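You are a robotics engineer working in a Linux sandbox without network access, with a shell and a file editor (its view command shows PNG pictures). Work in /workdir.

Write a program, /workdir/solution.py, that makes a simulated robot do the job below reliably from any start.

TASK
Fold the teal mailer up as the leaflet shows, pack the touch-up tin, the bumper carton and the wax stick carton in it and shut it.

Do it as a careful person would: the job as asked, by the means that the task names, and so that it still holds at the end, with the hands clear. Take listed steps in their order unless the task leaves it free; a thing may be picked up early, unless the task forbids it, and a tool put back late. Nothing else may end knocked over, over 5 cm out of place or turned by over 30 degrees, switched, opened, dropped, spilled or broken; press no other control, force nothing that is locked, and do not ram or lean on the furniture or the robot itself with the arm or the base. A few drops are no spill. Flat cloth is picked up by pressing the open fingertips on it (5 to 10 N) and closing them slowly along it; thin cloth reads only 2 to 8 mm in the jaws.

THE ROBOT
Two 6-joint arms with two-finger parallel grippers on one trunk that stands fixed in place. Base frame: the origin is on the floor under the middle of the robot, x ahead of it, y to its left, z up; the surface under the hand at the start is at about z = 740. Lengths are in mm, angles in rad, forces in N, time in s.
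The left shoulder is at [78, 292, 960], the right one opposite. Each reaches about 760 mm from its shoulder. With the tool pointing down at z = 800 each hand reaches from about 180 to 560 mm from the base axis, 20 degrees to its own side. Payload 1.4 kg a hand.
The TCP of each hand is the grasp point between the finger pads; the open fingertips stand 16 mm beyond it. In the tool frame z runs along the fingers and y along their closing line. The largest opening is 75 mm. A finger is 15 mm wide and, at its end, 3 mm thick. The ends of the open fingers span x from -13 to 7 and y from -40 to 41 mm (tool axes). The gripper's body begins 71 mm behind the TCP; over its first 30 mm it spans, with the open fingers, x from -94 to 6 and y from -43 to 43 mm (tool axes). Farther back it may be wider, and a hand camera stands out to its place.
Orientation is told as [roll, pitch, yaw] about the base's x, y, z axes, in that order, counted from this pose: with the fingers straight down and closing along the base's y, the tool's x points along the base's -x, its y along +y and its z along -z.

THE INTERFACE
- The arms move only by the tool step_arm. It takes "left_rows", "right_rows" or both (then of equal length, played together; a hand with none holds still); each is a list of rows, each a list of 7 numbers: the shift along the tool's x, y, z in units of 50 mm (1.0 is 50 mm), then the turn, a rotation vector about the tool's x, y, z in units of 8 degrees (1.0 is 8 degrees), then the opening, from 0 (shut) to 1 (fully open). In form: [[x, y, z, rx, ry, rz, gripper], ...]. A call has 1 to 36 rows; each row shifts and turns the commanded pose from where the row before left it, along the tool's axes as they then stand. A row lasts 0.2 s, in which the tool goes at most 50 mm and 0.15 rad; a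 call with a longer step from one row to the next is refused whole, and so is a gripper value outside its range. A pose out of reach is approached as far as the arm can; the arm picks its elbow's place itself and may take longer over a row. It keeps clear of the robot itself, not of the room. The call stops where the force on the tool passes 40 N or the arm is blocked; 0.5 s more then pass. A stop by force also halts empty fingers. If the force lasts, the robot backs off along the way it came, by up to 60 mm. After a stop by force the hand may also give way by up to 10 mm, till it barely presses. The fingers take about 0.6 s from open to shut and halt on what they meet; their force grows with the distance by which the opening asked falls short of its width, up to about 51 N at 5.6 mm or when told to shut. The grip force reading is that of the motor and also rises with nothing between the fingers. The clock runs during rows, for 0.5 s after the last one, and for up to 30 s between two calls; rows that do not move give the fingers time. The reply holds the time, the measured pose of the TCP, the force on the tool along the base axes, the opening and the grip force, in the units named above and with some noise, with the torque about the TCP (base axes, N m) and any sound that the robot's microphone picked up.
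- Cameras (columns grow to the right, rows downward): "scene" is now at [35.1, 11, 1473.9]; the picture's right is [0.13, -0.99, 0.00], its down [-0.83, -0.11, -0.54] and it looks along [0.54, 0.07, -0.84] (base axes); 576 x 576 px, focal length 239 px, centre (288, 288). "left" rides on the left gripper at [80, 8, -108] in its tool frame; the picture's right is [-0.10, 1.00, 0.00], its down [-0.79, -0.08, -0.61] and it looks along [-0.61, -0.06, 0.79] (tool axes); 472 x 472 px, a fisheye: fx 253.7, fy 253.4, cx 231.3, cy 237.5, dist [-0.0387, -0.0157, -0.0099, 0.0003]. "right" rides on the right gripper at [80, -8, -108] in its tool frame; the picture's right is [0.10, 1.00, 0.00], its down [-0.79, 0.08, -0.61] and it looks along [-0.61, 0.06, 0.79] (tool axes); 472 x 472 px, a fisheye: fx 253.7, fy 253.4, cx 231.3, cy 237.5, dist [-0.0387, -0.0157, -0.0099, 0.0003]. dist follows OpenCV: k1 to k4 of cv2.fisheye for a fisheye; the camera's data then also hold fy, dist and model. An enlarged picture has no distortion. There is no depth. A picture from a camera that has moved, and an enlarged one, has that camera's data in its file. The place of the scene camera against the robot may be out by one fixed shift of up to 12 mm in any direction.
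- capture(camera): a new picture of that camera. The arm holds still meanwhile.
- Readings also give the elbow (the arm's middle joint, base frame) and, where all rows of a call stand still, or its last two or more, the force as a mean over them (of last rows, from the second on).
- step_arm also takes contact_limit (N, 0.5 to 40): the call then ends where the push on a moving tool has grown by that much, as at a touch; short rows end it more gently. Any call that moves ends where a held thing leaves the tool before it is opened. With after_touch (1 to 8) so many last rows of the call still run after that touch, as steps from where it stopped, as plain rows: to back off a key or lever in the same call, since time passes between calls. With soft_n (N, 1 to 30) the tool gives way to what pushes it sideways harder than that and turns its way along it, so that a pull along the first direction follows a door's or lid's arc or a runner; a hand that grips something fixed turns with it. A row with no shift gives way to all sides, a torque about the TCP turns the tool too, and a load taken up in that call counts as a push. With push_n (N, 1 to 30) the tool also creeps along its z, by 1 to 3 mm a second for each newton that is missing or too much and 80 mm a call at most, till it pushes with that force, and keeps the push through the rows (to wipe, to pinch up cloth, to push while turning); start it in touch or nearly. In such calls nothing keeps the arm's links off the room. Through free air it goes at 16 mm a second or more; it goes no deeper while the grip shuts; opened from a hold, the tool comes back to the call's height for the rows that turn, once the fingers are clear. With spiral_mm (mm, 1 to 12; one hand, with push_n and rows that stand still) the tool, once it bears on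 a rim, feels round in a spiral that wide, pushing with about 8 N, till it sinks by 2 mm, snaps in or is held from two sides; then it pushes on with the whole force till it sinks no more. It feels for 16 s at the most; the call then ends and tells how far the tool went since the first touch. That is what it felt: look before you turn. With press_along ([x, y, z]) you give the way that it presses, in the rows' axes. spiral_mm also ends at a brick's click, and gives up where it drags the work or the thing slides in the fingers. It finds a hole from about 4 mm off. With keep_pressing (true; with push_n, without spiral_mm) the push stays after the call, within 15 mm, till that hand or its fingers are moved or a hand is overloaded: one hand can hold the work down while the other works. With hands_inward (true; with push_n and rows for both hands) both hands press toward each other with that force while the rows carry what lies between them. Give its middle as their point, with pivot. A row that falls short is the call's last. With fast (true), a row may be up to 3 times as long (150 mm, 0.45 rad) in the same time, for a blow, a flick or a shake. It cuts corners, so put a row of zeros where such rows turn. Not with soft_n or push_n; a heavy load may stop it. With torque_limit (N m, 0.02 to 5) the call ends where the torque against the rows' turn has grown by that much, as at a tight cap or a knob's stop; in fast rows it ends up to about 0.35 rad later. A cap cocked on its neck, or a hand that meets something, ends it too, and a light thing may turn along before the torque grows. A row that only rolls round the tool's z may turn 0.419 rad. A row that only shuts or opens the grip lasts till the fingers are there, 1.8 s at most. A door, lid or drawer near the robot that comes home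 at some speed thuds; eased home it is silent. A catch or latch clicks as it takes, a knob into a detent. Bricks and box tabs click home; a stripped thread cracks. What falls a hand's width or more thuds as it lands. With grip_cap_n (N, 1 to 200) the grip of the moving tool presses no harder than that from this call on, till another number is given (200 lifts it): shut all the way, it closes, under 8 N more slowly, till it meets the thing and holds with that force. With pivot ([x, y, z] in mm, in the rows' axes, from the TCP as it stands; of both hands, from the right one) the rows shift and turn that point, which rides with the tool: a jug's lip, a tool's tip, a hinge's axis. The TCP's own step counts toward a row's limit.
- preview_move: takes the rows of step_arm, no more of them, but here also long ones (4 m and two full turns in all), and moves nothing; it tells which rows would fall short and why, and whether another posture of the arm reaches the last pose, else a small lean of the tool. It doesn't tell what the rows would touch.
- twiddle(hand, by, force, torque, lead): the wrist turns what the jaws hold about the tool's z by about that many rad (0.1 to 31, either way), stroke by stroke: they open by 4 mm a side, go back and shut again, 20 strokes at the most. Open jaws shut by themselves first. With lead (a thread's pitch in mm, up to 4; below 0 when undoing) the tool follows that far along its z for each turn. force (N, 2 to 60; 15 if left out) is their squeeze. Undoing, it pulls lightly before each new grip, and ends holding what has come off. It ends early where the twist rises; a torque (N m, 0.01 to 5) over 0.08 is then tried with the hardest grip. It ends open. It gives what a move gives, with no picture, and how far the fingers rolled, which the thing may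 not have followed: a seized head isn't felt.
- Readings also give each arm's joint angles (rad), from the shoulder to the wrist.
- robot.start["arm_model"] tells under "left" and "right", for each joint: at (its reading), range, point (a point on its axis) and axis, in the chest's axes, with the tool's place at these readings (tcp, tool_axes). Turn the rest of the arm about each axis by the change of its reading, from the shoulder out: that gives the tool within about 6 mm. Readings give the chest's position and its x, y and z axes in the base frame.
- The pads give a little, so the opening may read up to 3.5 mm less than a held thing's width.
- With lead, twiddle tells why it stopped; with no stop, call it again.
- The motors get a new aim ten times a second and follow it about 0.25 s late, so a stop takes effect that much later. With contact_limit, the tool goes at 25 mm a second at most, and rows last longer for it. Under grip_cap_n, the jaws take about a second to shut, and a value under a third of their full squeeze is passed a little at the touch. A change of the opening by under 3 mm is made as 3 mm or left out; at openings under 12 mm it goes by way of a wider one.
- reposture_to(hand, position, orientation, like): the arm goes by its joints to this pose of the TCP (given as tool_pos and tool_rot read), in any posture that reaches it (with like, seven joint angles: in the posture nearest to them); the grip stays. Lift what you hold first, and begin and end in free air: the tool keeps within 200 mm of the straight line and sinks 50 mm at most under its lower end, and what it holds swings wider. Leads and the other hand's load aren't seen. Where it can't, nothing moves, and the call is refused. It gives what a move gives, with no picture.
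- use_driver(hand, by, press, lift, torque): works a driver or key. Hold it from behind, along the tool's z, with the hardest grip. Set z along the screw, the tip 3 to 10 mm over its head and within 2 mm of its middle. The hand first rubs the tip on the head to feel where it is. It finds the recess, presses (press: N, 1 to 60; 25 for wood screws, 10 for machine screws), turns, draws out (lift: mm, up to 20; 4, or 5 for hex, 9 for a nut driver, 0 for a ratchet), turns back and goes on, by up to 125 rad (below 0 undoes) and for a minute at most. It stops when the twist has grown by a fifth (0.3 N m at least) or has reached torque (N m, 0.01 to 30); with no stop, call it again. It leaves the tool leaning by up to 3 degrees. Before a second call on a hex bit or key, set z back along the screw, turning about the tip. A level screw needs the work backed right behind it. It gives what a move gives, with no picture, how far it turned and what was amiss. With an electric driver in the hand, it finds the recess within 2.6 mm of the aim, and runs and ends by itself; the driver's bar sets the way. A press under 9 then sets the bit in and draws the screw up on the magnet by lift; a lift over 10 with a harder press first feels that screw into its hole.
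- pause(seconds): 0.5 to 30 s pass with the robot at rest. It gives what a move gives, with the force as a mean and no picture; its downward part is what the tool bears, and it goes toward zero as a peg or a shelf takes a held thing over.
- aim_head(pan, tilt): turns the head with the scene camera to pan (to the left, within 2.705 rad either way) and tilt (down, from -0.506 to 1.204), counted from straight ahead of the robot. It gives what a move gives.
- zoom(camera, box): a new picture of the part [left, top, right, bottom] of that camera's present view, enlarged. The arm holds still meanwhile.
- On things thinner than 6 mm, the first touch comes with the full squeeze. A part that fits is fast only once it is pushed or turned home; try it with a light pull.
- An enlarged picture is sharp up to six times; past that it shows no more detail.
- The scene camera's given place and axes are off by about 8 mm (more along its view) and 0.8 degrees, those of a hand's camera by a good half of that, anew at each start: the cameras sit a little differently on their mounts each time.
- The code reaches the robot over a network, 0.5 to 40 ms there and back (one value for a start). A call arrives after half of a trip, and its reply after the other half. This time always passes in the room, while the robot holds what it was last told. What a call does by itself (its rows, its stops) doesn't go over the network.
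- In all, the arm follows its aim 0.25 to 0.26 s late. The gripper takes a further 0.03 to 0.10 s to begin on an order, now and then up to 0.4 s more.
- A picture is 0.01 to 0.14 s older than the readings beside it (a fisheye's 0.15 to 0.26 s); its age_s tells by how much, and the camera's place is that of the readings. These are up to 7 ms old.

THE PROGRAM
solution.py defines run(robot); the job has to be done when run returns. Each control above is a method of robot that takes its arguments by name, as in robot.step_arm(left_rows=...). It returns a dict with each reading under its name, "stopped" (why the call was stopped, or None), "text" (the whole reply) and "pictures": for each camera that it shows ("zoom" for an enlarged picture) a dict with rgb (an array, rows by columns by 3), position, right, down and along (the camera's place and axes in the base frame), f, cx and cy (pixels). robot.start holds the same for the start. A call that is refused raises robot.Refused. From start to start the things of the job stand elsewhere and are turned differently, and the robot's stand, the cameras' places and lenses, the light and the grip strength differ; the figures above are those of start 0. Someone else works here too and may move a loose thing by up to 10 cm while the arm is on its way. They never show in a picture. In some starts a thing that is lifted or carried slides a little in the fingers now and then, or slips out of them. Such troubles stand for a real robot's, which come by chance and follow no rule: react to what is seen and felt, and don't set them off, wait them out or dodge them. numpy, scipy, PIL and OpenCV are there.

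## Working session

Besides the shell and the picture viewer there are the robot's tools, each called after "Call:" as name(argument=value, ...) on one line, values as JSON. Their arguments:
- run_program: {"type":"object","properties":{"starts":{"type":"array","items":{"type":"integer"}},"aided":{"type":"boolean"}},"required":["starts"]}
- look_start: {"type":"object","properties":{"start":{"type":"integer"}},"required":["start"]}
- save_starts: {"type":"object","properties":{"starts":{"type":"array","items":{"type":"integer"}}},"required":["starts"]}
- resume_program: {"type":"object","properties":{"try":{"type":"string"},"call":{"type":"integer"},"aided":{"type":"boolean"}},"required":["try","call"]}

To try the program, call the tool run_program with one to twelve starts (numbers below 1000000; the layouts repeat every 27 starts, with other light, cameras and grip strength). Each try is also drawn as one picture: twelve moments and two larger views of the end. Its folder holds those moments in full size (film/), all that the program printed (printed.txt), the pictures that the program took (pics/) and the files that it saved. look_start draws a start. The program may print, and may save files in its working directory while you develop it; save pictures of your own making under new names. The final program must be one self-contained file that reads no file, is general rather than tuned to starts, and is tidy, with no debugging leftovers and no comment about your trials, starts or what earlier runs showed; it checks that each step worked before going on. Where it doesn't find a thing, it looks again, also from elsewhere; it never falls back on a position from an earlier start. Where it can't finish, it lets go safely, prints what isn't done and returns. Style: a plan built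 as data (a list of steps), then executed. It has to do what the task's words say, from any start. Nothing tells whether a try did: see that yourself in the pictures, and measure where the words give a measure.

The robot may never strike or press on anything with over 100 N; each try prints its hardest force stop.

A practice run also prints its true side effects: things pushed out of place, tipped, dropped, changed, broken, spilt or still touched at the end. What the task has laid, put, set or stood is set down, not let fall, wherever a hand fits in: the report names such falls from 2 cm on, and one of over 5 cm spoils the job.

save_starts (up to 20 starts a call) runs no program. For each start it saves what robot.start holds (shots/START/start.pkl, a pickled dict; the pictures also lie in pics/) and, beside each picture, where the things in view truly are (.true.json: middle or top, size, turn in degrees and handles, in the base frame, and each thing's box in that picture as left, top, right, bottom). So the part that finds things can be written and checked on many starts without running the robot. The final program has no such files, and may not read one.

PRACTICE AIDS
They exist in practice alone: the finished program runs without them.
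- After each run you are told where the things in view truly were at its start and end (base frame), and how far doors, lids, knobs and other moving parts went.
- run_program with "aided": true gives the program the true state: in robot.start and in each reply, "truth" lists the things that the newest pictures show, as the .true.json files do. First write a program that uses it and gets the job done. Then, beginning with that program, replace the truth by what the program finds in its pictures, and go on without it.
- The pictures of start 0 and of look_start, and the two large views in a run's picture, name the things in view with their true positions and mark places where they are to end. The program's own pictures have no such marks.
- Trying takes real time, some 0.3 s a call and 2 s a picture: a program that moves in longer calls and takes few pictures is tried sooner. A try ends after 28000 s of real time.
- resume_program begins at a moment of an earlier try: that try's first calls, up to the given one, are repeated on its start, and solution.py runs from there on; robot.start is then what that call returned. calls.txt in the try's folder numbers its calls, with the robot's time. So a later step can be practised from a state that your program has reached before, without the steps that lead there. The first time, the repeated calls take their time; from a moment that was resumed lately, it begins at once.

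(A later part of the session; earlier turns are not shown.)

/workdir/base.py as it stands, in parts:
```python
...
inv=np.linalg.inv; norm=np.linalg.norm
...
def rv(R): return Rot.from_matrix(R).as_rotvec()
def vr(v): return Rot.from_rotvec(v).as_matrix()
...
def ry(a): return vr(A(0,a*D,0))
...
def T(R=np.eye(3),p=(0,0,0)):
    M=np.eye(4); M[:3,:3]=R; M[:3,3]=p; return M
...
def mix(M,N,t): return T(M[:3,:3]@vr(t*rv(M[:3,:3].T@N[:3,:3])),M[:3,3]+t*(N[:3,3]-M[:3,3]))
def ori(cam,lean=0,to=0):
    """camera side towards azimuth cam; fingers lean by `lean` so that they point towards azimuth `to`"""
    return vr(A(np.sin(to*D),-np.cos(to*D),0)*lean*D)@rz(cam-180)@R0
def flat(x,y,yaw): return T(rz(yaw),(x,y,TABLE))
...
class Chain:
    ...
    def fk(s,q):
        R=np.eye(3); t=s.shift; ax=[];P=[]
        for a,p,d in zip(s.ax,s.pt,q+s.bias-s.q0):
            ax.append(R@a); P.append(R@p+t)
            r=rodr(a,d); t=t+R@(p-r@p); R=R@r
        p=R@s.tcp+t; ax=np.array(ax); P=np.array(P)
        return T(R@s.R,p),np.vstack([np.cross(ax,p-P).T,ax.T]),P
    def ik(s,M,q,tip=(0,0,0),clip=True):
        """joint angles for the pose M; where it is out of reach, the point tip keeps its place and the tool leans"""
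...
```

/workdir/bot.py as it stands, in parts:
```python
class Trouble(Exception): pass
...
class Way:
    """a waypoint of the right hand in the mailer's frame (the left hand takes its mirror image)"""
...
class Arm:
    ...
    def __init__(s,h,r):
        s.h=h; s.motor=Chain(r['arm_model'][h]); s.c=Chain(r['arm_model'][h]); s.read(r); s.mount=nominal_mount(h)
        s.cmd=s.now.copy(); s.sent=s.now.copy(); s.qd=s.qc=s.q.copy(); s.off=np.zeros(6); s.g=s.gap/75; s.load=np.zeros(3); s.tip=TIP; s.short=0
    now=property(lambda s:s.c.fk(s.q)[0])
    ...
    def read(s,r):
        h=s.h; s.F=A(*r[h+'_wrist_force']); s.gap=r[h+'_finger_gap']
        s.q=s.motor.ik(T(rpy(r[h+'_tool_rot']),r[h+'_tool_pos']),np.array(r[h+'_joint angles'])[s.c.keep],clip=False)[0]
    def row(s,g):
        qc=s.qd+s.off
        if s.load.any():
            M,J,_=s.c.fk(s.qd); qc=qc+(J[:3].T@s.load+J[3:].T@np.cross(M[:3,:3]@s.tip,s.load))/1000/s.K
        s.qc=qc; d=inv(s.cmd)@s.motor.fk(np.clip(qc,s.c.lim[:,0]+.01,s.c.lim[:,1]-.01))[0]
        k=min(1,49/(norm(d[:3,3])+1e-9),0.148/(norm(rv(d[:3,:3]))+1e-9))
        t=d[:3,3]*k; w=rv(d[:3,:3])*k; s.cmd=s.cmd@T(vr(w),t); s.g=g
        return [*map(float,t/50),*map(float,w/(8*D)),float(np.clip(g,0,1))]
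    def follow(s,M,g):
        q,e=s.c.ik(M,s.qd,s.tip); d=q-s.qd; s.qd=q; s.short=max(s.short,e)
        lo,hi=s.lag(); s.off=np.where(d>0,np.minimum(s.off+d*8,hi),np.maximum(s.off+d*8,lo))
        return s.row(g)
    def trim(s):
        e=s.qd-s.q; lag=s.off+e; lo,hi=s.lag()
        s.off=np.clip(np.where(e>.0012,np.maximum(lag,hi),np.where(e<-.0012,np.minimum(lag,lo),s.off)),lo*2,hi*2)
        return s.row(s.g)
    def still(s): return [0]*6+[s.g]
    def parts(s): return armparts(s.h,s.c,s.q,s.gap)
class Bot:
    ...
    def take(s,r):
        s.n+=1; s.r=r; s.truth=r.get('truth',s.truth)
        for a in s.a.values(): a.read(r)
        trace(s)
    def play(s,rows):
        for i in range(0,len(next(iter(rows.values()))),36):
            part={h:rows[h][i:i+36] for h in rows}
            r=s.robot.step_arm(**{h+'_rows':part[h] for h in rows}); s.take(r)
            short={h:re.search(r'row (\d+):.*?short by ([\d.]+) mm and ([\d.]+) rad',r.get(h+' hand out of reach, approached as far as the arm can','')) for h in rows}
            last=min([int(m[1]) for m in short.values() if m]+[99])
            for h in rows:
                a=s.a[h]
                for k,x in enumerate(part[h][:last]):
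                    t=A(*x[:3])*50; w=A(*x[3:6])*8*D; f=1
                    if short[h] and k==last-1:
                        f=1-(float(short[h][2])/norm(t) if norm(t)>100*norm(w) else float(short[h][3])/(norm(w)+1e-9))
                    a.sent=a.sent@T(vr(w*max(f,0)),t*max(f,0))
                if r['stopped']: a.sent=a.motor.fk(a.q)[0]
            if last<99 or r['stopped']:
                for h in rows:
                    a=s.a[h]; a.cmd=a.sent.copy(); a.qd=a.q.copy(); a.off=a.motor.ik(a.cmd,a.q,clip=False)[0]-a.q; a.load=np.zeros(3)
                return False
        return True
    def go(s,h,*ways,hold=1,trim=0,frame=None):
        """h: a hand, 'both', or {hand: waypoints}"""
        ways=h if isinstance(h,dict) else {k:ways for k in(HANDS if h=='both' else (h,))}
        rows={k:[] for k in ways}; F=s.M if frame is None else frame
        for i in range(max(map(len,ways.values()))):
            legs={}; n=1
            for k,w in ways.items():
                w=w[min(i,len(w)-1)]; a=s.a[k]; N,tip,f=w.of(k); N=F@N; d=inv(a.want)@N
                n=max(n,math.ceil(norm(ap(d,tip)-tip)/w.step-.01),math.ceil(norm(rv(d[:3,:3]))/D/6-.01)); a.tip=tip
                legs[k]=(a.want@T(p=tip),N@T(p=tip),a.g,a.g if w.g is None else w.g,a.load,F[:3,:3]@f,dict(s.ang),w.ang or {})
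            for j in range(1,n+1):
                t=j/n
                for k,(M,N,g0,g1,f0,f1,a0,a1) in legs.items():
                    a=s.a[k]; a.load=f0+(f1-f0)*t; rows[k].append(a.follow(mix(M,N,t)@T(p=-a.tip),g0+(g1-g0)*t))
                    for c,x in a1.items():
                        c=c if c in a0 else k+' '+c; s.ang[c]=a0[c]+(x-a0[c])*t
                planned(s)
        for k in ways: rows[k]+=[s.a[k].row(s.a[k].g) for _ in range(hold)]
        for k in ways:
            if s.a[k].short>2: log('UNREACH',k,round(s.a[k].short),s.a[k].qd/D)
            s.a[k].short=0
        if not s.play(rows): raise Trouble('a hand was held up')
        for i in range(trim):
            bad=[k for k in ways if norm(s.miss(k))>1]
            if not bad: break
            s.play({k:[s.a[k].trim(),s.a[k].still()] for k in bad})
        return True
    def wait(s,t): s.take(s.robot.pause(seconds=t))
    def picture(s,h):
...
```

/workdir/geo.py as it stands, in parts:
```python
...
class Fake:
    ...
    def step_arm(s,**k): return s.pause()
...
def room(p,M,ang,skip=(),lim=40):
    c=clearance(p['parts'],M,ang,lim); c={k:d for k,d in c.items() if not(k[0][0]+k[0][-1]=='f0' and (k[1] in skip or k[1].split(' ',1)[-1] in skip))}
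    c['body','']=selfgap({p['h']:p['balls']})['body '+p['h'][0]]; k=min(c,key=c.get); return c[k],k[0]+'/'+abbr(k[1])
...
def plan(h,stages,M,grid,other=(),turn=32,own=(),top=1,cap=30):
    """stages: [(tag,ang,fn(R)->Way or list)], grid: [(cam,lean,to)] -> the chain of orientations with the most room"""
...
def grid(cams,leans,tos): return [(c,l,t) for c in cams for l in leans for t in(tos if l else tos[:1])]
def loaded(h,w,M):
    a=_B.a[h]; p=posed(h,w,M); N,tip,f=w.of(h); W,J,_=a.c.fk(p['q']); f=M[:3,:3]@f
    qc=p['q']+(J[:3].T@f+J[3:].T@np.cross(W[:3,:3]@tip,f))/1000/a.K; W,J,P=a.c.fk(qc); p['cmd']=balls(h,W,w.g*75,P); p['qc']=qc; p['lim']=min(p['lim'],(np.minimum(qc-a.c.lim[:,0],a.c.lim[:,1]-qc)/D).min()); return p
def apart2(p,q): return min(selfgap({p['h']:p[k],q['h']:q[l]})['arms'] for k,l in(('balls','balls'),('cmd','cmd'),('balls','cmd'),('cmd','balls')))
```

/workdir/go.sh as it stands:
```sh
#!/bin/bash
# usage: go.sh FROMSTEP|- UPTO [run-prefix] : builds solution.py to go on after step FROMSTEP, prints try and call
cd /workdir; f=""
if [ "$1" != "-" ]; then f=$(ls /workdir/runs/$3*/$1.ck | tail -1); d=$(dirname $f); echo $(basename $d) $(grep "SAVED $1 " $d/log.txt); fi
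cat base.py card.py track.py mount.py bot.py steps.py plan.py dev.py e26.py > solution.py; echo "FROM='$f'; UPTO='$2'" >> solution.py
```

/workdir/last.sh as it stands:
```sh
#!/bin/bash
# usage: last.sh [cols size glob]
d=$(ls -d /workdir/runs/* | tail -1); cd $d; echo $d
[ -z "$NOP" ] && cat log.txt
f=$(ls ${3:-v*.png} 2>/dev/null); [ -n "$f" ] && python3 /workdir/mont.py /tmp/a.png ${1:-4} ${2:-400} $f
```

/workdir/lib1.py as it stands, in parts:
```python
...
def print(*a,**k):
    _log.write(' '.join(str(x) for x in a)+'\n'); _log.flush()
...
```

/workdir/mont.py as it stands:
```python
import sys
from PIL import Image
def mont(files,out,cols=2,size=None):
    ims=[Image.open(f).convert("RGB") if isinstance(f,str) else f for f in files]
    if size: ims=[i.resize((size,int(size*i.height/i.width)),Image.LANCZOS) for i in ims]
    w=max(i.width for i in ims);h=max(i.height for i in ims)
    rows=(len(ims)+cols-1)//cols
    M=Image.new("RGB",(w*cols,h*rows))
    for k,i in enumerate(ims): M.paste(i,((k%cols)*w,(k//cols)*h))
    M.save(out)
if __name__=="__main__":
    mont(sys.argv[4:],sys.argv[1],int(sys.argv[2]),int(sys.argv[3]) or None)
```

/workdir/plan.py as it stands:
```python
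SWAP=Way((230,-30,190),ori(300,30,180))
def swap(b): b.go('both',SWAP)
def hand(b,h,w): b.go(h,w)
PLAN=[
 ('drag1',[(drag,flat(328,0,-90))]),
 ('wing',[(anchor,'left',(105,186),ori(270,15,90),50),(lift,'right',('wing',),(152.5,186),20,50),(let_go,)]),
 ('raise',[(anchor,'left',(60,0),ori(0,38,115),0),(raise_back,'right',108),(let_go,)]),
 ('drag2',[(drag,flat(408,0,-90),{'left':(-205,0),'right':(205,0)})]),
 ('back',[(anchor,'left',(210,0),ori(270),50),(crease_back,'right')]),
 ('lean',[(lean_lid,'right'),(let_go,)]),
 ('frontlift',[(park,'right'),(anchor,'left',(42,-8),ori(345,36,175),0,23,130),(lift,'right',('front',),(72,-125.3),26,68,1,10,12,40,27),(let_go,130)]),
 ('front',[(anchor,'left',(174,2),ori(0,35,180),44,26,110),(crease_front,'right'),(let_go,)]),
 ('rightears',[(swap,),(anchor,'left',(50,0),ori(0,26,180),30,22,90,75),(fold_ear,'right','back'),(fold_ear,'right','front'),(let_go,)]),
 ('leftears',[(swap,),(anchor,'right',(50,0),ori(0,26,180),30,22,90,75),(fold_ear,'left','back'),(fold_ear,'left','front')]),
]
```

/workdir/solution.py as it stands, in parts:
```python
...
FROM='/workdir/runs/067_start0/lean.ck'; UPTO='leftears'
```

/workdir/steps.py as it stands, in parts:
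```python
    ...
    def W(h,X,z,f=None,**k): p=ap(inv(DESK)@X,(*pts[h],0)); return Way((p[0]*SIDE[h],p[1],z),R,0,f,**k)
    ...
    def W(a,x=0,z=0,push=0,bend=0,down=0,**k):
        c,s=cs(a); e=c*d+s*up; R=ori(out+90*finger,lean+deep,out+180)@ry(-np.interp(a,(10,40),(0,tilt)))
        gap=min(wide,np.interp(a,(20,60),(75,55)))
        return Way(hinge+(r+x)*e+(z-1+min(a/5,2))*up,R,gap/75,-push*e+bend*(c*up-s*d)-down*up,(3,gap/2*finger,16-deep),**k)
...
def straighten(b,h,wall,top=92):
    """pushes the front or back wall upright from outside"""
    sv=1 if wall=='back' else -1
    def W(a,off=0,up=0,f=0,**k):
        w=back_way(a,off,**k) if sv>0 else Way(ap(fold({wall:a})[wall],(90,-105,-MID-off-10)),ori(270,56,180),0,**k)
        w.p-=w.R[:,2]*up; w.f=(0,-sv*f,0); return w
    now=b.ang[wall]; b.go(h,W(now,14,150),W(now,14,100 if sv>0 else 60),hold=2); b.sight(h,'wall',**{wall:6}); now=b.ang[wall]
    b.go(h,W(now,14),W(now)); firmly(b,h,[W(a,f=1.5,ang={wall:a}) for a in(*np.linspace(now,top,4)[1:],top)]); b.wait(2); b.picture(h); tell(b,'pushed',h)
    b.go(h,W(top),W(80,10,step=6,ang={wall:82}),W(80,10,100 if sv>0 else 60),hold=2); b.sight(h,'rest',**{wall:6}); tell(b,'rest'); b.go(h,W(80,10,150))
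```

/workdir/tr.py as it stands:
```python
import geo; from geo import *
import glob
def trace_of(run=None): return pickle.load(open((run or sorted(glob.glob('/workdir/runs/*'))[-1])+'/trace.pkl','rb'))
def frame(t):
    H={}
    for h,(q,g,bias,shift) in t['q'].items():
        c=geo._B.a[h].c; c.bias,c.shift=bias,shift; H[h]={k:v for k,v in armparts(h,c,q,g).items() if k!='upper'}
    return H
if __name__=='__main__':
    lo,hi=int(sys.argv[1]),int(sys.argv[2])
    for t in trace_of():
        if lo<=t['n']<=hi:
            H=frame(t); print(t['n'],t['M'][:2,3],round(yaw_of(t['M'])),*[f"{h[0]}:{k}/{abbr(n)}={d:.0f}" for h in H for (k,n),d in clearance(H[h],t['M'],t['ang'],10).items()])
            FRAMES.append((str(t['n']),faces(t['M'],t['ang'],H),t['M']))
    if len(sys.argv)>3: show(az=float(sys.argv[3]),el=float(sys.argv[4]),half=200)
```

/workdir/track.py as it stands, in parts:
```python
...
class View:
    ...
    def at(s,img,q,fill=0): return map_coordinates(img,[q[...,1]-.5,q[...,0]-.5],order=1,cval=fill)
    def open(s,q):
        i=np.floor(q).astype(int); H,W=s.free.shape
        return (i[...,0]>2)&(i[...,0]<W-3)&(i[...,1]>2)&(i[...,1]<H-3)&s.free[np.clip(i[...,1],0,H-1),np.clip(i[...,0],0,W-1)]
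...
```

Call:
resume_program(try="067_start0", call=97, aided=true)

```text
start 0: the program ran to its end; ended at 390 s after 134 calls; force stops 0; side effects: kit box is still touched; kit box front is still touched; picture: runs/070_start0/film.png
truly, at the start (base frame, mm): teal mailer middle [440.0, 57.0, 741.0], turned -71.0 degrees; touch-up tin middle [645.0, 437.0, 751.0], turned 155.0 degrees; teal mailer inside top [444.0, 58.0, 743.0], turned -71.0 degrees; bumper carton middle [640.0, -152.0, 750.0], turned 142.0 degrees; wax stick carton middle [466.0, -243.0, 749.0], turned 179.0 degrees; teal mailer right front ear middle [397.0, -91.0, 741.0], turned to -0.0 degrees (shut 90.0, open 0.0); teal mailer front wall middle [355.0, 26.0, 741.0], turned to 0.0 degrees (shut 90.0, open 0.0); teal mailer left front ear middle [314.0, 145.0, 741.0], turned to -0.0 degrees (shut 90.0, open 0.0); teal mailer right outer wall middle [486.0, -74.0, 741.0], turned to -0.0 degrees (shut 90.0, open 0.0); teal mailer right wall top middle [498.0, -109.0, 741.0], turned to 0.0 degrees (shut 90.0, open 0.0); teal mailer left wall top middle [382.0, 222.0, 741.0], turned to 0.0 degrees (shut 90.0, open 0.0); teal mailer left outer wall middle [394.0, 187.0, 741.0], turned to -0.0 degrees (shut 90.0, open 0.0); teal mailer left inner wall middle [369.0, 258.0, 741.0], turned to 0.0 degrees (shut 90.0, open 0.0); teal mailer right inner wall middle [511.0, -144.0, 741.0], turned to 0.0 degrees (shut 90.0, open 0.0); teal mailer left back ear middle [483.0, 204.0, 741.0], turned to 0.0 degrees (shut 90.0, open 0.0); teal mailer right back ear middle [566.0, -32.0, 741.0], turned to 0.0 degrees (shut 90.0, open 0.0)
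truly, at the end (base frame, mm): teal mailer middle [415.0, -1.0, 741.0], turned -89.0 degrees; touch-up tin middle [645.0, 437.0, 751.0], turned 155.0 degrees; teal mailer inside top [419.0, -1.0, 743.0], turned -89.0 degrees; bumper carton middle [640.0, -152.0, 750.0], turned 142.0 degrees; wax stick carton middle [516.0, -248.0, 749.0], turned 174.0 degrees; teal mailer right front ear middle [378.0, -107.0, 778.0], turned to 75.5 degrees (shut 90.0, open 0.0); teal mailer right back ear middle [456.0, -104.0, 780.0], turned to 82.1 degrees (shut 90.0, open 0.0); teal mailer front wall middle [353.0, -2.0, 775.0], turned to 80.9 degrees (shut 90.0, open 0.0); teal mailer right outer wall middle [416.0, -139.0, 742.0], turned to 0.5 degrees (shut 90.0, open 0.0); teal mailer left wall top middle [413.0, 175.0, 742.0], turned to -0.5 degrees (shut 90.0, open 0.0); teal mailer back wall middle [479.0, 0.0, 775.0], turned to 76.3 degrees (shut 90.0, open 0.0); teal mailer left inner wall middle [412.0, 212.0, 742.0], turned to 1.0 degrees (shut 90.0, open 0.0); teal mailer left front ear middle [376.0, 104.0, 778.0], turned to 78.1 degrees (shut 90.0, open 0.0); teal mailer left outer wall middle [413.0, 137.0, 742.0], turned to 0.0 degrees (shut 90.0, open 0.0); teal mailer right wall top middle [417.0, -177.0, 742.0], turned to 0.1 degrees (shut 90.0, open 0.0); teal mailer left back ear middle [454.0, 105.0, 780.0], turned to 78.6 degrees (shut 90.0, open 0.0)
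truly, parts that move: teal mailer right front ear turns from 90 (shut) to 0 (open) degrees: -0 at the start, -77.8 to 133.4 on the way, 75.5 at the end; teal mailer front wall turns from 90 (shut) to 0 (open) degrees: 0 at the start, 0 to 162.5 on the way, 80.9 at the end; teal mailer left front ear turns from 90 (shut) to 0 (open) degrees: -0 at the start, -77.8 to 137.2 on the way, 78.1 at the end; teal mailer right outer wall turns from 90 (shut) to 0 (open) degrees: -0 at the start, -0 to 0.5 on the way, 0.5 at the end; teal mailer right wall top turns from 90 (shut) to 0 (open) degrees: 0 at the start, -0.2 to 0.1 on the way, 0.1 at the end; teal mailer left wall top turns from 90 (shut) to 0 (open) degrees: 0 at the start, -1.1 to 0 on the way, -0.5 at the end; teal mailer left outer wall turns from 90 (shut) to 0 (open) degrees: -0 at the start, -0 to 0.3 on the way, 0 at the end; teal mailer left inner wall turns from 90 (shut) to 0 (open) degrees: 0 at the start, 0 to 1.4 on the way, 1 at the end
```

```bash
cd /workdir; ./last.sh 6 300 | cut -c1-170
```

```text
/workdir/runs/070_start0
== frontlift
[100] see l anchor 208 0.93 [ 6.   2.2 -1.8]
[102] held [-3.5  4.5 26.3] m[397, -2, 741]-91 back=81 | l [47.1 -9.3 -1. ] e[ 5.1 -1.3 -3. ] g0
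[105] see r lift 118 0.98 [5.4 0.4 0.3]
[105] bend 2 m[397, -2, 741]-91
[107] in m[400, -1, 741]-89 | r [  75.  -115.8   -1.8] e[ 3.   9.4 -2.7] g41
[110] 14 m[401, -1, 741]-88 front=15 | r [  76.  -112.1   16.6] e[ 4.  11.1 -1.2] g41
[112] 27 m[404, -1, 741]-87 front=26 | r [  78.6 -103.3   29.6] e[ 6.6 14.4 -2.7] g41
[116] see r lift 98 0.82 [-9.2 -6.9 -1.1] front:17/9 back:79/82
[116] bend 20 m[404, -1, 741]-87 front=9
[120] in m[404, -1, 741]-87 | r [  62.9 -106.2   25. ] e[-9.1 16.2  4.3] g40
[123] 34 m[404, -1, 741]-87 | r [ 66.  -84.6  50.6] e[-6.  29.1 11.3] g40
[125] 51 m[404, -1, 741]-87 | r [ 67.7 -75.   62.2] e[-4.3 24.9  7.8] g40
[127] 68 m[404, -1, 741]-87 | r [ 70.9 -65.3  66.9] e[-1.1 16.9  2. ] g40
[131] see r lift 164 0.96 [-3.7 -4.5  1.2]
[131] bend 11 m[404, -1, 741]-87
[135] in m[404, -1, 741]-87 | r [  72.6 -122.7   12.8] e[0.6 1.6 0.5] g41
[138] 29 m[405, -2, 741]-86 front=27 | r [  74.  -113.3   32.5] e[ 2.   3.3 -1.9] g41
[140] 49 m[405, -2, 741]-86 front=41 | r [  75.2 -103.3   46. ] e[ 3.2 -1.3 -6.6] g41
[142] 68 m[406, -2, 741]-86 front=54 | r [ 75.4 -91.2  56.1] e[ 3.4 -9.  -8.7] g41
[146] see r lift 153 0.96 [-3.6 -3.1  0.6]
[146] bend 32 m[406, -2, 741]-86 front=27
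SAVED frontlift 148
== front
[150] see l anchor 194 0.92 [ 1.4 -0.2  1.1]
[152] held [-1.2  2.7 29.2] m[406, -2, 742]-86 | l [181.3  -6.1  -4.3] e[ 7.3 -8.1 -6.3] g44
[154] see r front 133 0.97 [ 4.   0.9 -1.3]
[156] 90 m[406, -2, 741]-86 front=86 | r [-20.9 -61.7  59.7] e[-0.9 -0.8  2.7] g0
[157] 140 m[406, -2, 741]-86 front=135 lfe=-0 | r [-20.2 -18.7  40.2] e[-0.2 -3.1  0.1] g0
[158] 154 m[406, -2, 741]-86 front=150 lfe=-29 rfe=-29 | r [-20.9 -12.9  25.5] e[-0.9 -3.6 -6.9] g0
[160] 25.5 162 [-3.3  0.8 22.5] m[406, -2, 741]-86 front=158 lfe=-58 rfe=-58 | r [-20.7 -10.4  19.1] e[ -0.7  -2.3 -11.7] g0
[162] 26.5 167 [-3.3  2.3 22. ] m[406, -2, 741]-86 front=162 lfe=-77 rfe=-77 | r [-20.5  -9.2  15.1] e[ -0.5  -1.1 -15.6] g0
[167] see r rest 245 0.83 [-0.3 -0.8 -1.1] back:80/82 rfe:-41/-43
[167] rest m[406, -2, 742]-86 front=97 lfe=-43 rfe=-43
SAVED front 168
== rightears
[171] see l anchor 154 0.93 [ 3.2 -2.3 -0.9] rfe:-41/-43
[175] held [-0.2  2.6 24. ] m[405, -3, 741]-85 front=86 lbe=-40 lid=-2 | l [51.7 -2.9 -1.2] e[ 1.7 -2.9 -3.2] g74
UNREACH right 5 [ -0.8  81.2  29.6  76.6  30.9 -16.8]
[177] see r ear 181 0.74 [ 2.3 -1.8  1.6] back:79/81
[177] over m[405, -3, 741]-85 | r [159.5 105.6  50. ] e[-4.2 -1.7 -2.3] g0
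[180] 6.553871134383435 m[405, -3, 741]-85 rbe=7 | r [143.4  62.4  29.9] e[-0.1  0.1  0.2] g0
[182] 90 m[405, -3, 741]-85 | r [108.5  27.9  31.7] e[ 3.1 -1.7 -4.3] g0
[184] 142 m[405, -3, 741]-85 | r [71.9 30.6 33.3] e[ 1.7 -1.9 -2.2] g0
[187] see r rest 284 0.79 [-2.5  1.5  2.3]
[187] rest m[405, -3, 741]-85 rbe=82
[189] see r ear 167 0.81 [2.3 2.2 0.2] back:78/81 lid:1/-2
[189] over m[405, -3, 741]-85 | r [ 164.8 -106.9   50.3] e[ 0.5 -1.4  1.3] g0
[192] 7.218895960776479 m[405, -3, 741]-85 rfe=19 | r [144.9 -56.8  25.5] e[1.4 1.1 2.2] g0
[194] 90 m[405, -3, 741]-85 rfe=80 | r [108.2 -27.5  21.9] e[ 2.9 -2.4 -3.8] g0
[196] 142 m[405, -3, 741]-85 rfe=132 rw=29 | r [ 76.1 -24.4  21.8] e[ 5.9  3.6 -3.7] g0
[199] see r rest 315 0.89 [-1.4 -2.8 -1.1] rfe:81/76 lid:1/-2
[199] rest m[405, -3, 741]-85 rfe=76
SAVED rightears 200
== leftears
[203] see r anchor 143 0.73 [ 1.4  1.5 -0.5] lid:1/-2 lbe:-42/-40
[207] held [ 1.6 -1.6 26.7] m[412, 0, 742]-88 front=81 lbe=-37 lfe=-42 | r [52.2 -5.  -0.6] e[ 2.2 -5.  -2.6] g75
[209] see l ear 202 0.93 [  2.3 -14.9   0.5] front:85/81
[209] over m[412, 0, 742]-88 | l [162.   93.6  50.4] e[-3.5 -0.3  0.5] g0
[212] 8.409305127106315 m[412, 0, 742]-88 lbe=11 | l [143.6  60.9  31.1] e[ 0.4 -0.3  1.3] g0
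[214] 90 m[412, 0, 742]-88 lbe=83 | l [109.4  28.4  32.5] e[ 4.  -1.4 -3.7] g0
[216] 142 m[412, 0, 742]-88 back=76 lbe=139 | l [73.3 31.2 32.7] e[ 3.1 -1.5 -2.9] g0
[219] see l rest 211 0.8 [-3.7 -2.2  0.3]
[219] rest m[412, 0, 742]-88 lbe=79
[221] see l ear 116 0.81 [1.7 3.3 0.8] rw:32/30
[221] over m[412, 0, 742]-88 | l [ 163.9 -106.6   45.5] e[-1.2 -1.4 -0. ] g0
[224] 8.829020766192215 m[415, -1, 741]-89 lfe=18 | l [143.1 -57.7  26.5] e[-0.2  0.7  3.2] g0
[226] 90 m[415, -1, 741]-89 lfe=79 | l [107.3 -27.7  25.1] e[ 1.9 -0.6 -2.9] g0
[228] 142 m[415, -1, 741]-89 lfe=137 | l [ 71.5 -24.   27.4] e[ 1.3  6.  -0.2] g0
[231] see l rest 197 0.91 [-1.  -7.  -0.7] lfe:81/78
[231] rest m[415, -1, 741]-89 lfe=78
SAVED leftears 231
```

```bash
cd /workdir; python3 - <<'E'
s=open('plan.py').read()
s=s.replace("(fold_ear,'left','front')]),\n","""(fold_ear,'left','front')]),
 ('leftlift',[(let_go,25),(anchor,'right',(50,-3),ori(0,26,180),30,22,30),(lift,'left',('outer','top','inner'),(247.5,-5),14,56,-1,24)]),
 ('leftroll',[(roll_side,'left')]),
""")
open('plan.py','w').write(s)
E
./go.sh leftears leftroll
```

```text
070_start0 SAVED leftears 231
```

Call:
resume_program(try="070_start0", call=231, aided=true)

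```text
start 0: the program ran to its end; ended at 451 s after 54 calls; force stops 0; side effects: kit box is still touched; kit box left side is still touched; kit box left inner is still touched; picture: runs/071_start0/film.png
truly, at the start (base frame, mm): teal mailer middle [440.0, 57.0, 741.0], turned -71.0 degrees; touch-up tin middle [645.0, 437.0, 751.0], turned 155.0 degrees; teal mailer inside top [444.0, 58.0, 743.0], turned -71.0 degrees; bumper carton middle [640.0, -152.0, 750.0], turned 142.0 degrees; wax stick carton middle [466.0, -243.0, 749.0], turned 179.0 degrees; teal mailer right front ear middle [397.0, -91.0, 741.0], turned to -0.0 degrees (shut 90.0, open 0.0); teal mailer front wall middle [355.0, 26.0, 741.0], turned to 0.0 degrees (shut 90.0, open 0.0); teal mailer left front ear middle [314.0, 145.0, 741.0], turned to -0.0 degrees (shut 90.0, open 0.0); teal mailer right outer wall middle [486.0, -74.0, 741.0], turned to -0.0 degrees (shut 90.0, open 0.0); teal mailer right wall top middle [498.0, -109.0, 741.0], turned to 0.0 degrees (shut 90.0, open 0.0); teal mailer left wall top middle [382.0, 222.0, 741.0], turned to 0.0 degrees (shut 90.0, open 0.0); teal mailer left outer wall middle [394.0, 187.0, 741.0], turned to -0.0 degrees (shut 90.0, open 0.0); teal mailer left inner wall middle [369.0, 258.0, 741.0], turned to 0.0 degrees (shut 90.0, open 0.0); teal mailer right inner wall middle [511.0, -144.0, 741.0], turned to 0.0 degrees (shut 90.0, open 0.0); teal mailer left back ear middle [483.0, 204.0, 741.0], turned to 0.0 degrees (shut 90.0, open 0.0); teal mailer right back ear middle [566.0, -32.0, 741.0], turned to 0.0 degrees (shut 90.0, open 0.0)
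truly, at the end (base frame, mm): teal mailer middle [414.0, 0.0, 741.0], turned -90.0 degrees; touch-up tin middle [645.0, 437.0, 751.0], turned 155.0 degrees; teal mailer inside top [418.0, 0.0, 743.0], turned -90.0 degrees; bumper carton middle [640.0, -152.0, 750.0], turned 142.0 degrees; wax stick carton middle [516.0, -248.0, 749.0], turned 174.0 degrees; teal mailer left inner wall middle [413.0, 85.0, 785.0], turned to 122.4 degrees (shut 90.0, open 0.0); teal mailer left outer wall middle [413.0, 103.0, 776.0], turned to 90.0 degrees (shut 90.0, open 0.0); teal mailer left wall top middle [413.0, 101.0, 813.0], turned to 33.2 degrees (shut 90.0, open 0.0); teal mailer left front ear middle [376.0, 100.0, 778.0], turned to 89.6 degrees (shut 90.0, open 0.0); teal mailer right front ear middle [377.0, -107.0, 778.0], turned to 75.5 degrees (shut 90.0, open 0.0); teal mailer right back ear middle [454.0, -103.0, 779.0], turned to 82.0 degrees (shut 90.0, open 0.0); teal mailer front wall middle [352.0, -1.0, 775.0], turned to 80.7 degrees (shut 90.0, open 0.0); teal mailer right outer wall middle [415.0, -138.0, 742.0], turned to 0.3 degrees (shut 90.0, open 0.0); teal mailer back wall middle [478.0, 0.0, 775.0], turned to 77.1 degrees (shut 90.0, open 0.0); teal mailer right wall top middle [415.0, -176.0, 742.0], turned to 0.0 degrees (shut 90.0, open 0.0); teal mailer left lid wing middle [499.0, 118.0, 862.0], turned to 0.0 degrees (shut 90.0, open 0.0)
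truly, parts that move: teal mailer right front ear turns from 90 (shut) to 0 (open) degrees: -0 at the start, -77.8 to 133.4 on the way, 75.5 at the end; teal mailer front wall turns from 90 (shut) to 0 (open) degrees: 0 at the start, 0 to 162.5 on the way, 80.7 at the end; teal mailer left front ear turns from 90 (shut) to 0 (open) degrees: -0 at the start, -77.8 to 137.2 on the way, 89.6 at the end; teal mailer right outer wall turns from 90 (shut) to 0 (open) degrees: -0 at the start, -0 to 0.5 on the way, 0.3 at the end; teal mailer right wall top turns from 90 (shut) to 0 (open) degrees: 0 at the start, -0.2 to 0.1 on the way, 0 at the end; teal mailer left wall top turns from 90 (shut) to 0 (open) degrees: 0 at the start, -1.1 to 33.2 on the way, 33.2 at the end; teal mailer left outer wall turns from 90 (shut) to 0 (open) degrees: -0 at the start, -0 to 91.8 on the way, 90 at the end; teal mailer left inner wall turns from 90 (shut) to 0 (open) degrees: 0 at the start, 0 to 122.4 on the way, 122.4 at the end
```

```bash
cd /workdir; ./last.sh 3 400 | cut -c1-170
```

```text
/workdir/runs/071_start0
== leftlift
[234] see r anchor 163 0.79 [0.9 1.7 0.1] lfe:81/78
[236] held [-1.1 -3.7 26.3] m[414, -1, 741]-90 | r [56.  -5.8  0.7] e[ 6.  -2.8 -1.3] g30
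[239] see l lift 131 0.87 [-1.1 -0.2  1.5]
[239] bend 0 m[414, 0, 741]-90
[241] in m[414, 0, 741]-90 | l [240.4  -5.7   1.4] e[-7.1 -0.7  2. ] g75
[244] 19 m[414, 0, 741]-90 li=9 lt=9 | l [237.9  -5.3  23.6] e[-5.9 -0.3 -0.1] g75
[246] 37 m[414, 0, 741]-90 li=27 lt=15 | l [223.7  -5.3  43. ] e[-9.3 -0.3 -0.7] g68
[248] 56 m[414, 0, 741]-90 li=42 lo=8 | l [200.6 -10.4  52.9] e[-15.9  -5.4  -6.4] g59
[252] see l lift 174 0.88 [-0.5  1.7 -0.3] li:23/20
[252] bend 26 m[414, 0, 741]-90 li=20 lo=0 lt=2
SAVED leftlift 253
== leftroll
[254] under m[414, 0, 741]-90 li=30 lo=7 lt=8 | l [191.4  -8.7   9.7] e[ 2.1 -0.7 -1. ] g0
[259] up [ 1.1  0.3 -0.4] m[414, 0, 741]-90 lfe=80 li=24 lo=54 lt=6 | l [149.6 -12.   71. ] e[-1.9 -4.  -2.1] g0
[264] upright [0.6 0.8 1.1] m[414, 0, 741]-90 lbe=90 lfe=90 li=40 lo=90 lt=15 | l [79.  -9.1 94.1] e[ 4.7 -1.1 -8.5] g59
[266] 60 m[414, 0, 741]-90 lbe=97 lfe=100 lo=92 | l [70.7 -5.3 98.3] e[0.7 2.7 1.1] g59
[268] 70 m[414, 0, 741]-90 li=47 lt=19 | l [66.9 -5.5 92.6] e[0.4 2.5 1.4] g56
[270] 80 m[414, 0, 741]-90 li=51 lt=27 | l [63.9 -5.6 85.8] e[-0.2  2.4  1. ] g56
[272] 90 m[414, 0, 741]-90 lbe=93 lfe=94 li=61 lt=30 | l [61.8 -7.3 78.3] e[-1.   0.7  0.4] g53
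[274] 100 m[414, 0, 741]-90 li=69 | l [60.5 -7.8 73.1] e[-1.9  0.2  2.1] g50
[276] 110 m[414, 0, 741]-90 li=77 lt=32 | l [60.7 -8.2 66.9] e[-2.6 -0.2  2.7] g47
[278] 120 m[414, 0, 741]-90 lbe=90 lfe=90 li=95 lo=90 lt=31 | l [63.4 -9.6 56. ] e[-1.9 -1.6 -1.7] g43
[280] 130 m[414, 0, 741]-90 li=107 lt=29 | l [67.2 -9.2 50.5] e[-1.1 -1.2 -1.1] g36
[282] 140 m[414, 0, 741]-90 li=114 lt=27 | l [69.7 -9.1 45.8] e[-2.6 -1.1 -0.2] g34
[284] 150 m[414, 0, 741]-90 li=122 | l [75.1 -8.8 42.3] e[-1.9 -0.8  1.1] g27
!! 285 stopped in row 1 (left hand): the held thing left the tool; the commanded pose is now the measured one
TROUBLE a hand was held up
```

```bash
cd /workdir; python3 - <<'E'
s=open('bot.py').read()
i=s.index("        s.qc=qc; d=inv"); j=s.index("    def follow")
s=s[:i]+"        s.qc=np.clip(qc,s.c.lim[:,0]+.01,s.c.lim[:,1]-.01); s.g=g\n        return s.motor.fk(s.qc)[0],g\n"+s[j:]
s=s.replace("    def still(s): return [0]*6+[s.g]\n","")
i=s.index("    def play"); j=s.index("    def go(")
s=s[:i]+'''    def play(s,aims):
        """sends the hands through their lists of commanded poses"""
        n=len(next(iter(aims.values()))); i=0
        while i<n:
            rows={h:[] for h in aims}; at={h:[s.a[h].sent] for h in aims}; index=[]
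            while i<n and len(index)<36:
                d={h:inv(at[h][-1])@aims[h][i][0] for h in aims}; k=math.ceil(max(max(norm(x[:3,3])/49,norm(rv(x[:3,:3]))/.148,.1) for x in d.values()))
                for h,x in d.items():
                    t=x[:3,3]/k; w=rv(x[:3,:3])/k; at[h].append(at[h][-1]@T(vr(w),t)); rows[h].append([*map(float,t/50),*map(float,w/(8*D)),float(np.clip(aims[h][i][1],0,1))])
                index.append(i); i+=k==1
            r=s.robot.step_arm(**{h+'_rows':x for h,x in rows.items()}); s.take(r); stop=r['stopped']
            short={h:re.search(r'row (\\d+):.*?short by ([\\d.]+) mm and ([\\d.]+) rad',r.get(h+' hand out of reach, approached as far as the arm can','')) for h in aims}
            last=min([int(m[1]) for m in short.values() if m]+[len(index)])
            for h in aims:
                a=s.a[h]; M,N=at[h][last-1:last+1]; m=short[h]
                if m and int(m[1])==last: d=inv(M)@N; t,w=norm(d[:3,3]),norm(rv(d[:3,:3])); N=mix(M,N,max(1-(float(m[2])/t if t>100*w else float(m[3])/(w+1e-9)),0))
                a.sent=a.motor.fk(a.q)[0] if stop else N
            if stop and 'left the tool' in stop: i=min(index[int(re.search(r'row (\\d+)',stop)[1])-1]+1,n-1)
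            elif stop or any(short.values()):
                for h in aims: a=s.a[h]; a.qd=a.q.copy(); a.off=a.motor.ik(a.sent,a.q,clip=False)[0]-a.q; a.load=np.zeros(3)
                raise Trouble('a hand was held up')
'''+s[j:]
s=s.replace("        if not s.play(rows): raise Trouble('a hand was held up')\n","        s.play(rows)\n").replace("[s.a[k].trim(),s.a[k].still()]","[s.a[k].trim()]*2").replace("        return True\n    def wait","    def wait")
s=s.replace("s.cmd=s.now.copy(); s.sent","s.sent")
open('bot.py','w').write(s)
s=open('plan.py').read()
s=s.replace(" ('leftroll'"," ('straight',[(straighten,'left','back',89),(straighten,'left','front',91)]),\n ('leftroll'")
open('plan.py','w').write(s)
s=open('steps.py').read()
s=s.replace("W(80,10,step=6,ang={wall:82})","W(80,10,step=6)")
open('steps.py','w').write(s)
E
./go.sh leftlift leftroll
```

```text
071_start0 SAVED leftlift 253
```

Call:
resume_program(try="071_start0", call=253, aided=true)

```text
start 0: the program ran to its end; ended at 487 s after 67 calls; force stops 0; side effects: kit box is still touched; kit box left inner is still touched; kit box flap is still touched; picture: runs/072_start0/film.png
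truly, at the start (base frame, mm): teal mailer middle [440.0, 57.0, 741.0], turned -71.0 degrees; touch-up tin middle [645.0, 437.0, 751.0], turned 155.0 degrees; teal mailer inside top [444.0, 58.0, 743.0], turned -71.0 degrees; bumper carton middle [640.0, -152.0, 750.0], turned 142.0 degrees; wax stick carton middle [466.0, -243.0, 749.0], turned 179.0 degrees; teal mailer right front ear middle [397.0, -91.0, 741.0], turned to -0.0 degrees (shut 90.0, open 0.0); teal mailer front wall middle [355.0, 26.0, 741.0], turned to 0.0 degrees (shut 90.0, open 0.0); teal mailer left front ear middle [314.0, 145.0, 741.0], turned to -0.0 degrees (shut 90.0, open 0.0); teal mailer right outer wall middle [486.0, -74.0, 741.0], turned to -0.0 degrees (shut 90.0, open 0.0); teal mailer right wall top middle [498.0, -109.0, 741.0], turned to 0.0 degrees (shut 90.0, open 0.0); teal mailer left wall top middle [382.0, 222.0, 741.0], turned to 0.0 degrees (shut 90.0, open 0.0); teal mailer left outer wall middle [394.0, 187.0, 741.0], turned to -0.0 degrees (shut 90.0, open 0.0); teal mailer left inner wall middle [369.0, 258.0, 741.0], turned to 0.0 degrees (shut 90.0, open 0.0); teal mailer right inner wall middle [511.0, -144.0, 741.0], turned to 0.0 degrees (shut 90.0, open 0.0); teal mailer left back ear middle [483.0, 204.0, 741.0], turned to 0.0 degrees (shut 90.0, open 0.0); teal mailer right back ear middle [566.0, -32.0, 741.0], turned to 0.0 degrees (shut 90.0, open 0.0)
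truly, at the end (base frame, mm): teal mailer middle [410.0, 1.0, 741.0], turned -87.0 degrees; touch-up tin middle [645.0, 437.0, 751.0], turned 155.0 degrees; teal mailer inside top [414.0, 1.0, 743.0], turned -87.0 degrees; bumper carton middle [640.0, -152.0, 750.0], turned 142.0 degrees; wax stick carton middle [516.0, -248.0, 749.0], turned 174.0 degrees; teal mailer left inner wall middle [406.0, 81.0, 789.0], turned to 105.9 degrees (shut 90.0, open 0.0); teal mailer left outer wall middle [405.0, 105.0, 776.0], turned to 88.3 degrees (shut 90.0, open 0.0); teal mailer left front ear middle [371.0, 99.0, 777.0], turned to 89.3 degrees (shut 90.0, open 0.0); teal mailer left wall top middle [405.0, 104.0, 813.0], turned to 38.9 degrees (shut 90.0, open 0.0); teal mailer right front ear middle [381.0, -107.0, 777.0], turned to 75.4 degrees (shut 90.0, open 0.0); teal mailer right back ear middle [453.0, -101.0, 778.0], turned to 82.0 degrees (shut 90.0, open 0.0); teal mailer right outer wall middle [417.0, -137.0, 742.0], turned to 0.1 degrees (shut 90.0, open 0.0); teal mailer front wall middle [351.0, -2.0, 776.0], turned to 85.1 degrees (shut 90.0, open 0.0); teal mailer back wall middle [472.0, 4.0, 776.0], turned to 80.4 degrees (shut 90.0, open 0.0); teal mailer right wall top middle [419.0, -175.0, 742.0], turned to 0.0 degrees (shut 90.0, open 0.0); teal mailer left lid wing middle [483.0, 122.0, 863.0], turned to 1.1 degrees (shut 90.0, open 0.0)
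truly, parts that move: teal mailer right front ear turns from 90 (shut) to 0 (open) degrees: -0 at the start, -0 to 75.5 on the way, 75.4 at the end; teal mailer front wall turns from 90 (shut) to 0 (open) degrees: 0 at the start, 0 to 92.5 on the way, 85.1 at the end; teal mailer left front ear turns from 90 (shut) to 0 (open) degrees: -0 at the start, -0 to 90.2 on the way, 89.3 at the end; teal mailer right outer wall turns from 90 (shut) to 0 (open) degrees: -0 at the start, -0 to 0.6 on the way, 0.1 at the end; teal mailer right wall top turns from 90 (shut) to 0 (open) degrees: 0 at the start, 0 to 0.1 on the way, 0 at the end; teal mailer left wall top turns from 90 (shut) to 0 (open) degrees: 0 at the start, -0.5 to 53.9 on the way, 38.9 at the end; teal mailer left outer wall turns from 90 (shut) to 0 (open) degrees: -0 at the start, -0 to 90.4 on the way, 88.3 at the end; teal mailer left inner wall turns from 90 (shut) to 0 (open) degrees: 0 at the start, 0 to 125.3 on the way, 105.9 at the end
```

```bash
cd /workdir; ./last.sh 3 400 | cut -c1-170
```

```text
/workdir/runs/072_start0
== straight
UNREACH left 4 [-2.2 63.8 38.9 80.  32.5 -2.6]
[255] see l wall 244 0.89 [ 2.5 -0.9 -1.1] lid:1/-1
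!! 260  the right forearm leant on som:
[262] pushed m[410, 1, 742]-87 back=85 lw=10 lid=-6 tuck=-4 | l [ 79.4  66.7 116. ] e[ 1.4  3.1 -3.9] g0
[264] see l rest 165 0.71 [-4.3 12.   0.5] lid:1/-2 lfe:75/78
[264] rest m[410, 1, 741]-87 back=82 lw=1 lid=-2
[267] see l wall 211 0.86 [ 1.7 -0.4  0.1] lfe:75/78 back:80/82 li:23/20
[274] pushed m[410, 1, 741]-87 back=81 front=92 | l [ 92.7 -72.9  49.4] e[ 2.7 -6.  -0.7] g0
[276] see l rest 193 0.85 [-1.3 -2.1 -0.7] lfe:75/78 back:79/81 li:22/20
[276] rest m[410, 1, 741]-87
SAVED straight 277
== leftroll
[278] under m[410, 1, 741]-87 front=91 li=32 lo=7 lt=9 | l [189.9  -8.4  10. ] e[ 0.6 -0.4 -0.7] g0
[283] up [ 1.   0.  -0.8] m[410, 1, 741]-87 front=85 lbe=80 lfe=84 li=25 lo=55 lt=6 | l [150.5 -11.1  72.5] e[-1.  -3.1 -0.6] g0
[288] upright [0.4 0.4 1.1] m[410, 1, 741]-87 lbe=90 lfe=90 li=39 lo=90 lt=14 | l [79.2 -5.8 95.6] e[ 4.8  2.2 -6.9] g59
[290] 60 m[410, 1, 741]-87 li=40 lt=16 | l [70.8 -4.5 99.8] e[0.9 3.5 2.6] g59
[292] 70 m[410, 1, 741]-87 li=47 lt=21 | l [66.8 -5.  92.9] e[0.3 3.  1.6] g59
[294] 80 m[410, 1, 741]-87 li=53 lt=28 | l [63.9 -5.4 84.7] e[-0.1  2.6  0. ] g56
[296] 90 m[410, 1, 741]-87 li=60 lt=30 | l [62.6 -6.8 78.4] e[-0.1  1.2  0.4] g53
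[298] 100 m[410, 1, 741]-87 li=68 lt=33 | l [62.4 -7.3 72.7] e[-0.1  0.7  1.6] g49
[300] 110 m[410, 1, 741]-87 li=75 lt=35 | l [63.2 -7.6 66.4] e[-0.2  0.4  2.1] g45
[302] 120 m[410, 1, 741]-87 li=88 | l [65.1 -8.6 57.6] e[-0.2 -0.6 -0.1] g42
[304] 130 m[410, 1, 741]-87 li=98 | l [67.6 -8.9 52.5] e[-0.7 -0.9  0.9] g37
[306] 140 m[410, 1, 741]-87 li=108 lt=33 | l [71.5 -8.6 47.4] e[-0.7 -0.6  1.4] g32
[308] 150 m[410, 1, 741]-87 li=121 lt=31 | l [76.1 -8.7 41.4] e[-1.  -0.7  0.3] g27
[310] 160 m[410, 1, 741]-87 li=125 lt=35 | l [81.7 -8.6 39.1] e[-0.8 -0.6  1.9] g20
!! 311 stopped in row 1 (left hand): the held thing left the tool; the commanded pose is now the measured one
[313] 170 m[410, 1, 741]-87 li=123 lt=46 | l [87.2 -9.  36.4] e[-1.4 -1.   2.3] g15
[315] 180 m[410, 1, 741]-87 lt=52 | l [93.8 -7.5 36.5] e[-1.3  0.5  4.3] g12
[317] pinch m[410, 1, 741]-87 lt=54 | l [93.7 -8.1 36.4] e[-1.3 -0.1  4.2] g10
[320] rolled m[410, 1, 741]-87 li=106 lo=88 lt=39
SAVED leftroll 320
```

```bash
cd /workdir; grep -n "forearm" runs/072_start0/printed.txt runs/072_start0/calls.txt | head; python3 tr.py 259 261
cat > d12.py <<'E'
from geo import *
M=flat(408,0,-90)
an={'back':91,'front':92,'right wing':30,**{f'{h} {w} ear':95 for h in HANDS for w in('front','back')}}
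def RW(p,lean,gap,f): return Way(p,ry(lean)@ori(270,30,90),gap/75,(-f[0],0,-f[1]),(2,gap/2,16))
o=[loaded('left',RW(*x),M) for x in(((89,-8,86),58,30,(6,4)),((81,-8,62),18,25,(4,5)),((95,-8,34),0,10,(3,20)))]
for p in((50,-3),(35,-10),(55,-12)):
    r=[]
    for g in grid(range(270,391,15),(15,25,35),range(100,201,20)):
        q=loaded('right',Way((*p,2),ori(*g),0,(0,0,-22)),M)
        if q['e']>1: continue
        d=min(apart2(q,x) for x in o)
        if d>15: c=room(q,M,an,('base',),30); r.append((round(min(d-20,c[0],q['lim'])),g,round(d),c[1],round(c[0]),round(q['lim'])))
    print(p,*sorted(r)[::-1][:4],sep='\n  ')
for x in o: print(room(x,M,dict(an,**{'left outer':90,'left top':90,'left inner':90}),('inner','outer','top')),x['e'],x['lim'])
E
python3 d12.py
```

```text
259 [411.   0.] -88 l:f+0/lid=-4 l:f+0/lw=-4 l:f+1/lw=-3 l:f+2/lw=-0 l:f-0/lid=-4 l:f-0/lw=-5 l:f-1/lw=-6 l:f-2/lw=-1 l:rail/lw=4 r:f+0/base=-2 r:f+1/rfe=7 r:f+2/rfe=7 r:f-0/base=-1 r:f-1/rbe=6 r:f-2/rbe=6 r:rail/rfe=7 r:rail/rbe=7
260 [410.   1.] -87 l:f+0/lid=-4 l:f+0/lw=-4 l:f+1/lw=-3 l:f+2/lw=-0 l:f-0/lid=-5 l:f-0/lw=-5 l:f-1/lid=9 l:f-1/lw=-6 l:f-2/lw=-1 l:rail/lw=4 r:f+0/base=-2 r:f+1/rfe=6 r:f+2/rfe=7 r:f-0/base=-0 r:f-1/rbe=5 r:f-2/rbe=5 r:rail/front=10 r:rail/rfe=7 r:rail/rbe=5
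261 [410.   1.] -87 l:f+0/lid=-4 l:f+0/lw=-4 l:f+1/lw=-4 l:f+2/lw=-1 l:f-0/lid=-5 l:f-0/lw=-5 l:f-1/lid=9 l:f-1/lw=-7 l:f-2/lw=-2 l:rail/lw=3 r:f+0/base=-2 r:f+1/rfe=6 r:f+2/rfe=7 r:f-0/base=-1 r:f-1/rbe=5 r:f-2/rbe=5 r:rail/front=10 r:rail/rfe=7 r:rail/rbe=6
(50, -3)
  (3, (360, 25, 180), 41, 'wrist2/tuck', 3, 61)
  (3, (360, 15, 180), 27, 'wrist2/tuck', 3, 54)
  (3, (360, 15, 160), 23, 'rail/front', 6, 59)
  (3, (345, 25, 160), 43, 'rail/front', 3, 63)
(35, -10)
  (4, (360, 25, 180), 25, 'rail/front', 4, 62)
  (3, (345, 25, 160), 26, 'rail/front', 3, 64)
  (3, (270, 25, 120), 33, 'rail/rfe', 3, 59)
  (2, (375, 25, 180), 26, 'rail/front', 2, 51)
(55, -12)
  (8, (360, 15, 180), 28, 'rail/front', 9, 56)
  (7, (345, 15, 160), 30, 'f+1/front', 7, 60)
  (5, (360, 15, 160), 25, 'rail/front', 6, 61)
  (4, (360, 25, 180), 43, 'rail/front', 4, 63)
(4.416893694142937, 'f+0/lfe') 0.0013612239551922245 29.66611102386747
(5.010508478189331, 'f+0/lfe') 1.3096150795964902e-05 44.589389410364554
(-0.8298048476702662, 'f-0/lfe') 0.0007805791321003218 50.6311666463388
```

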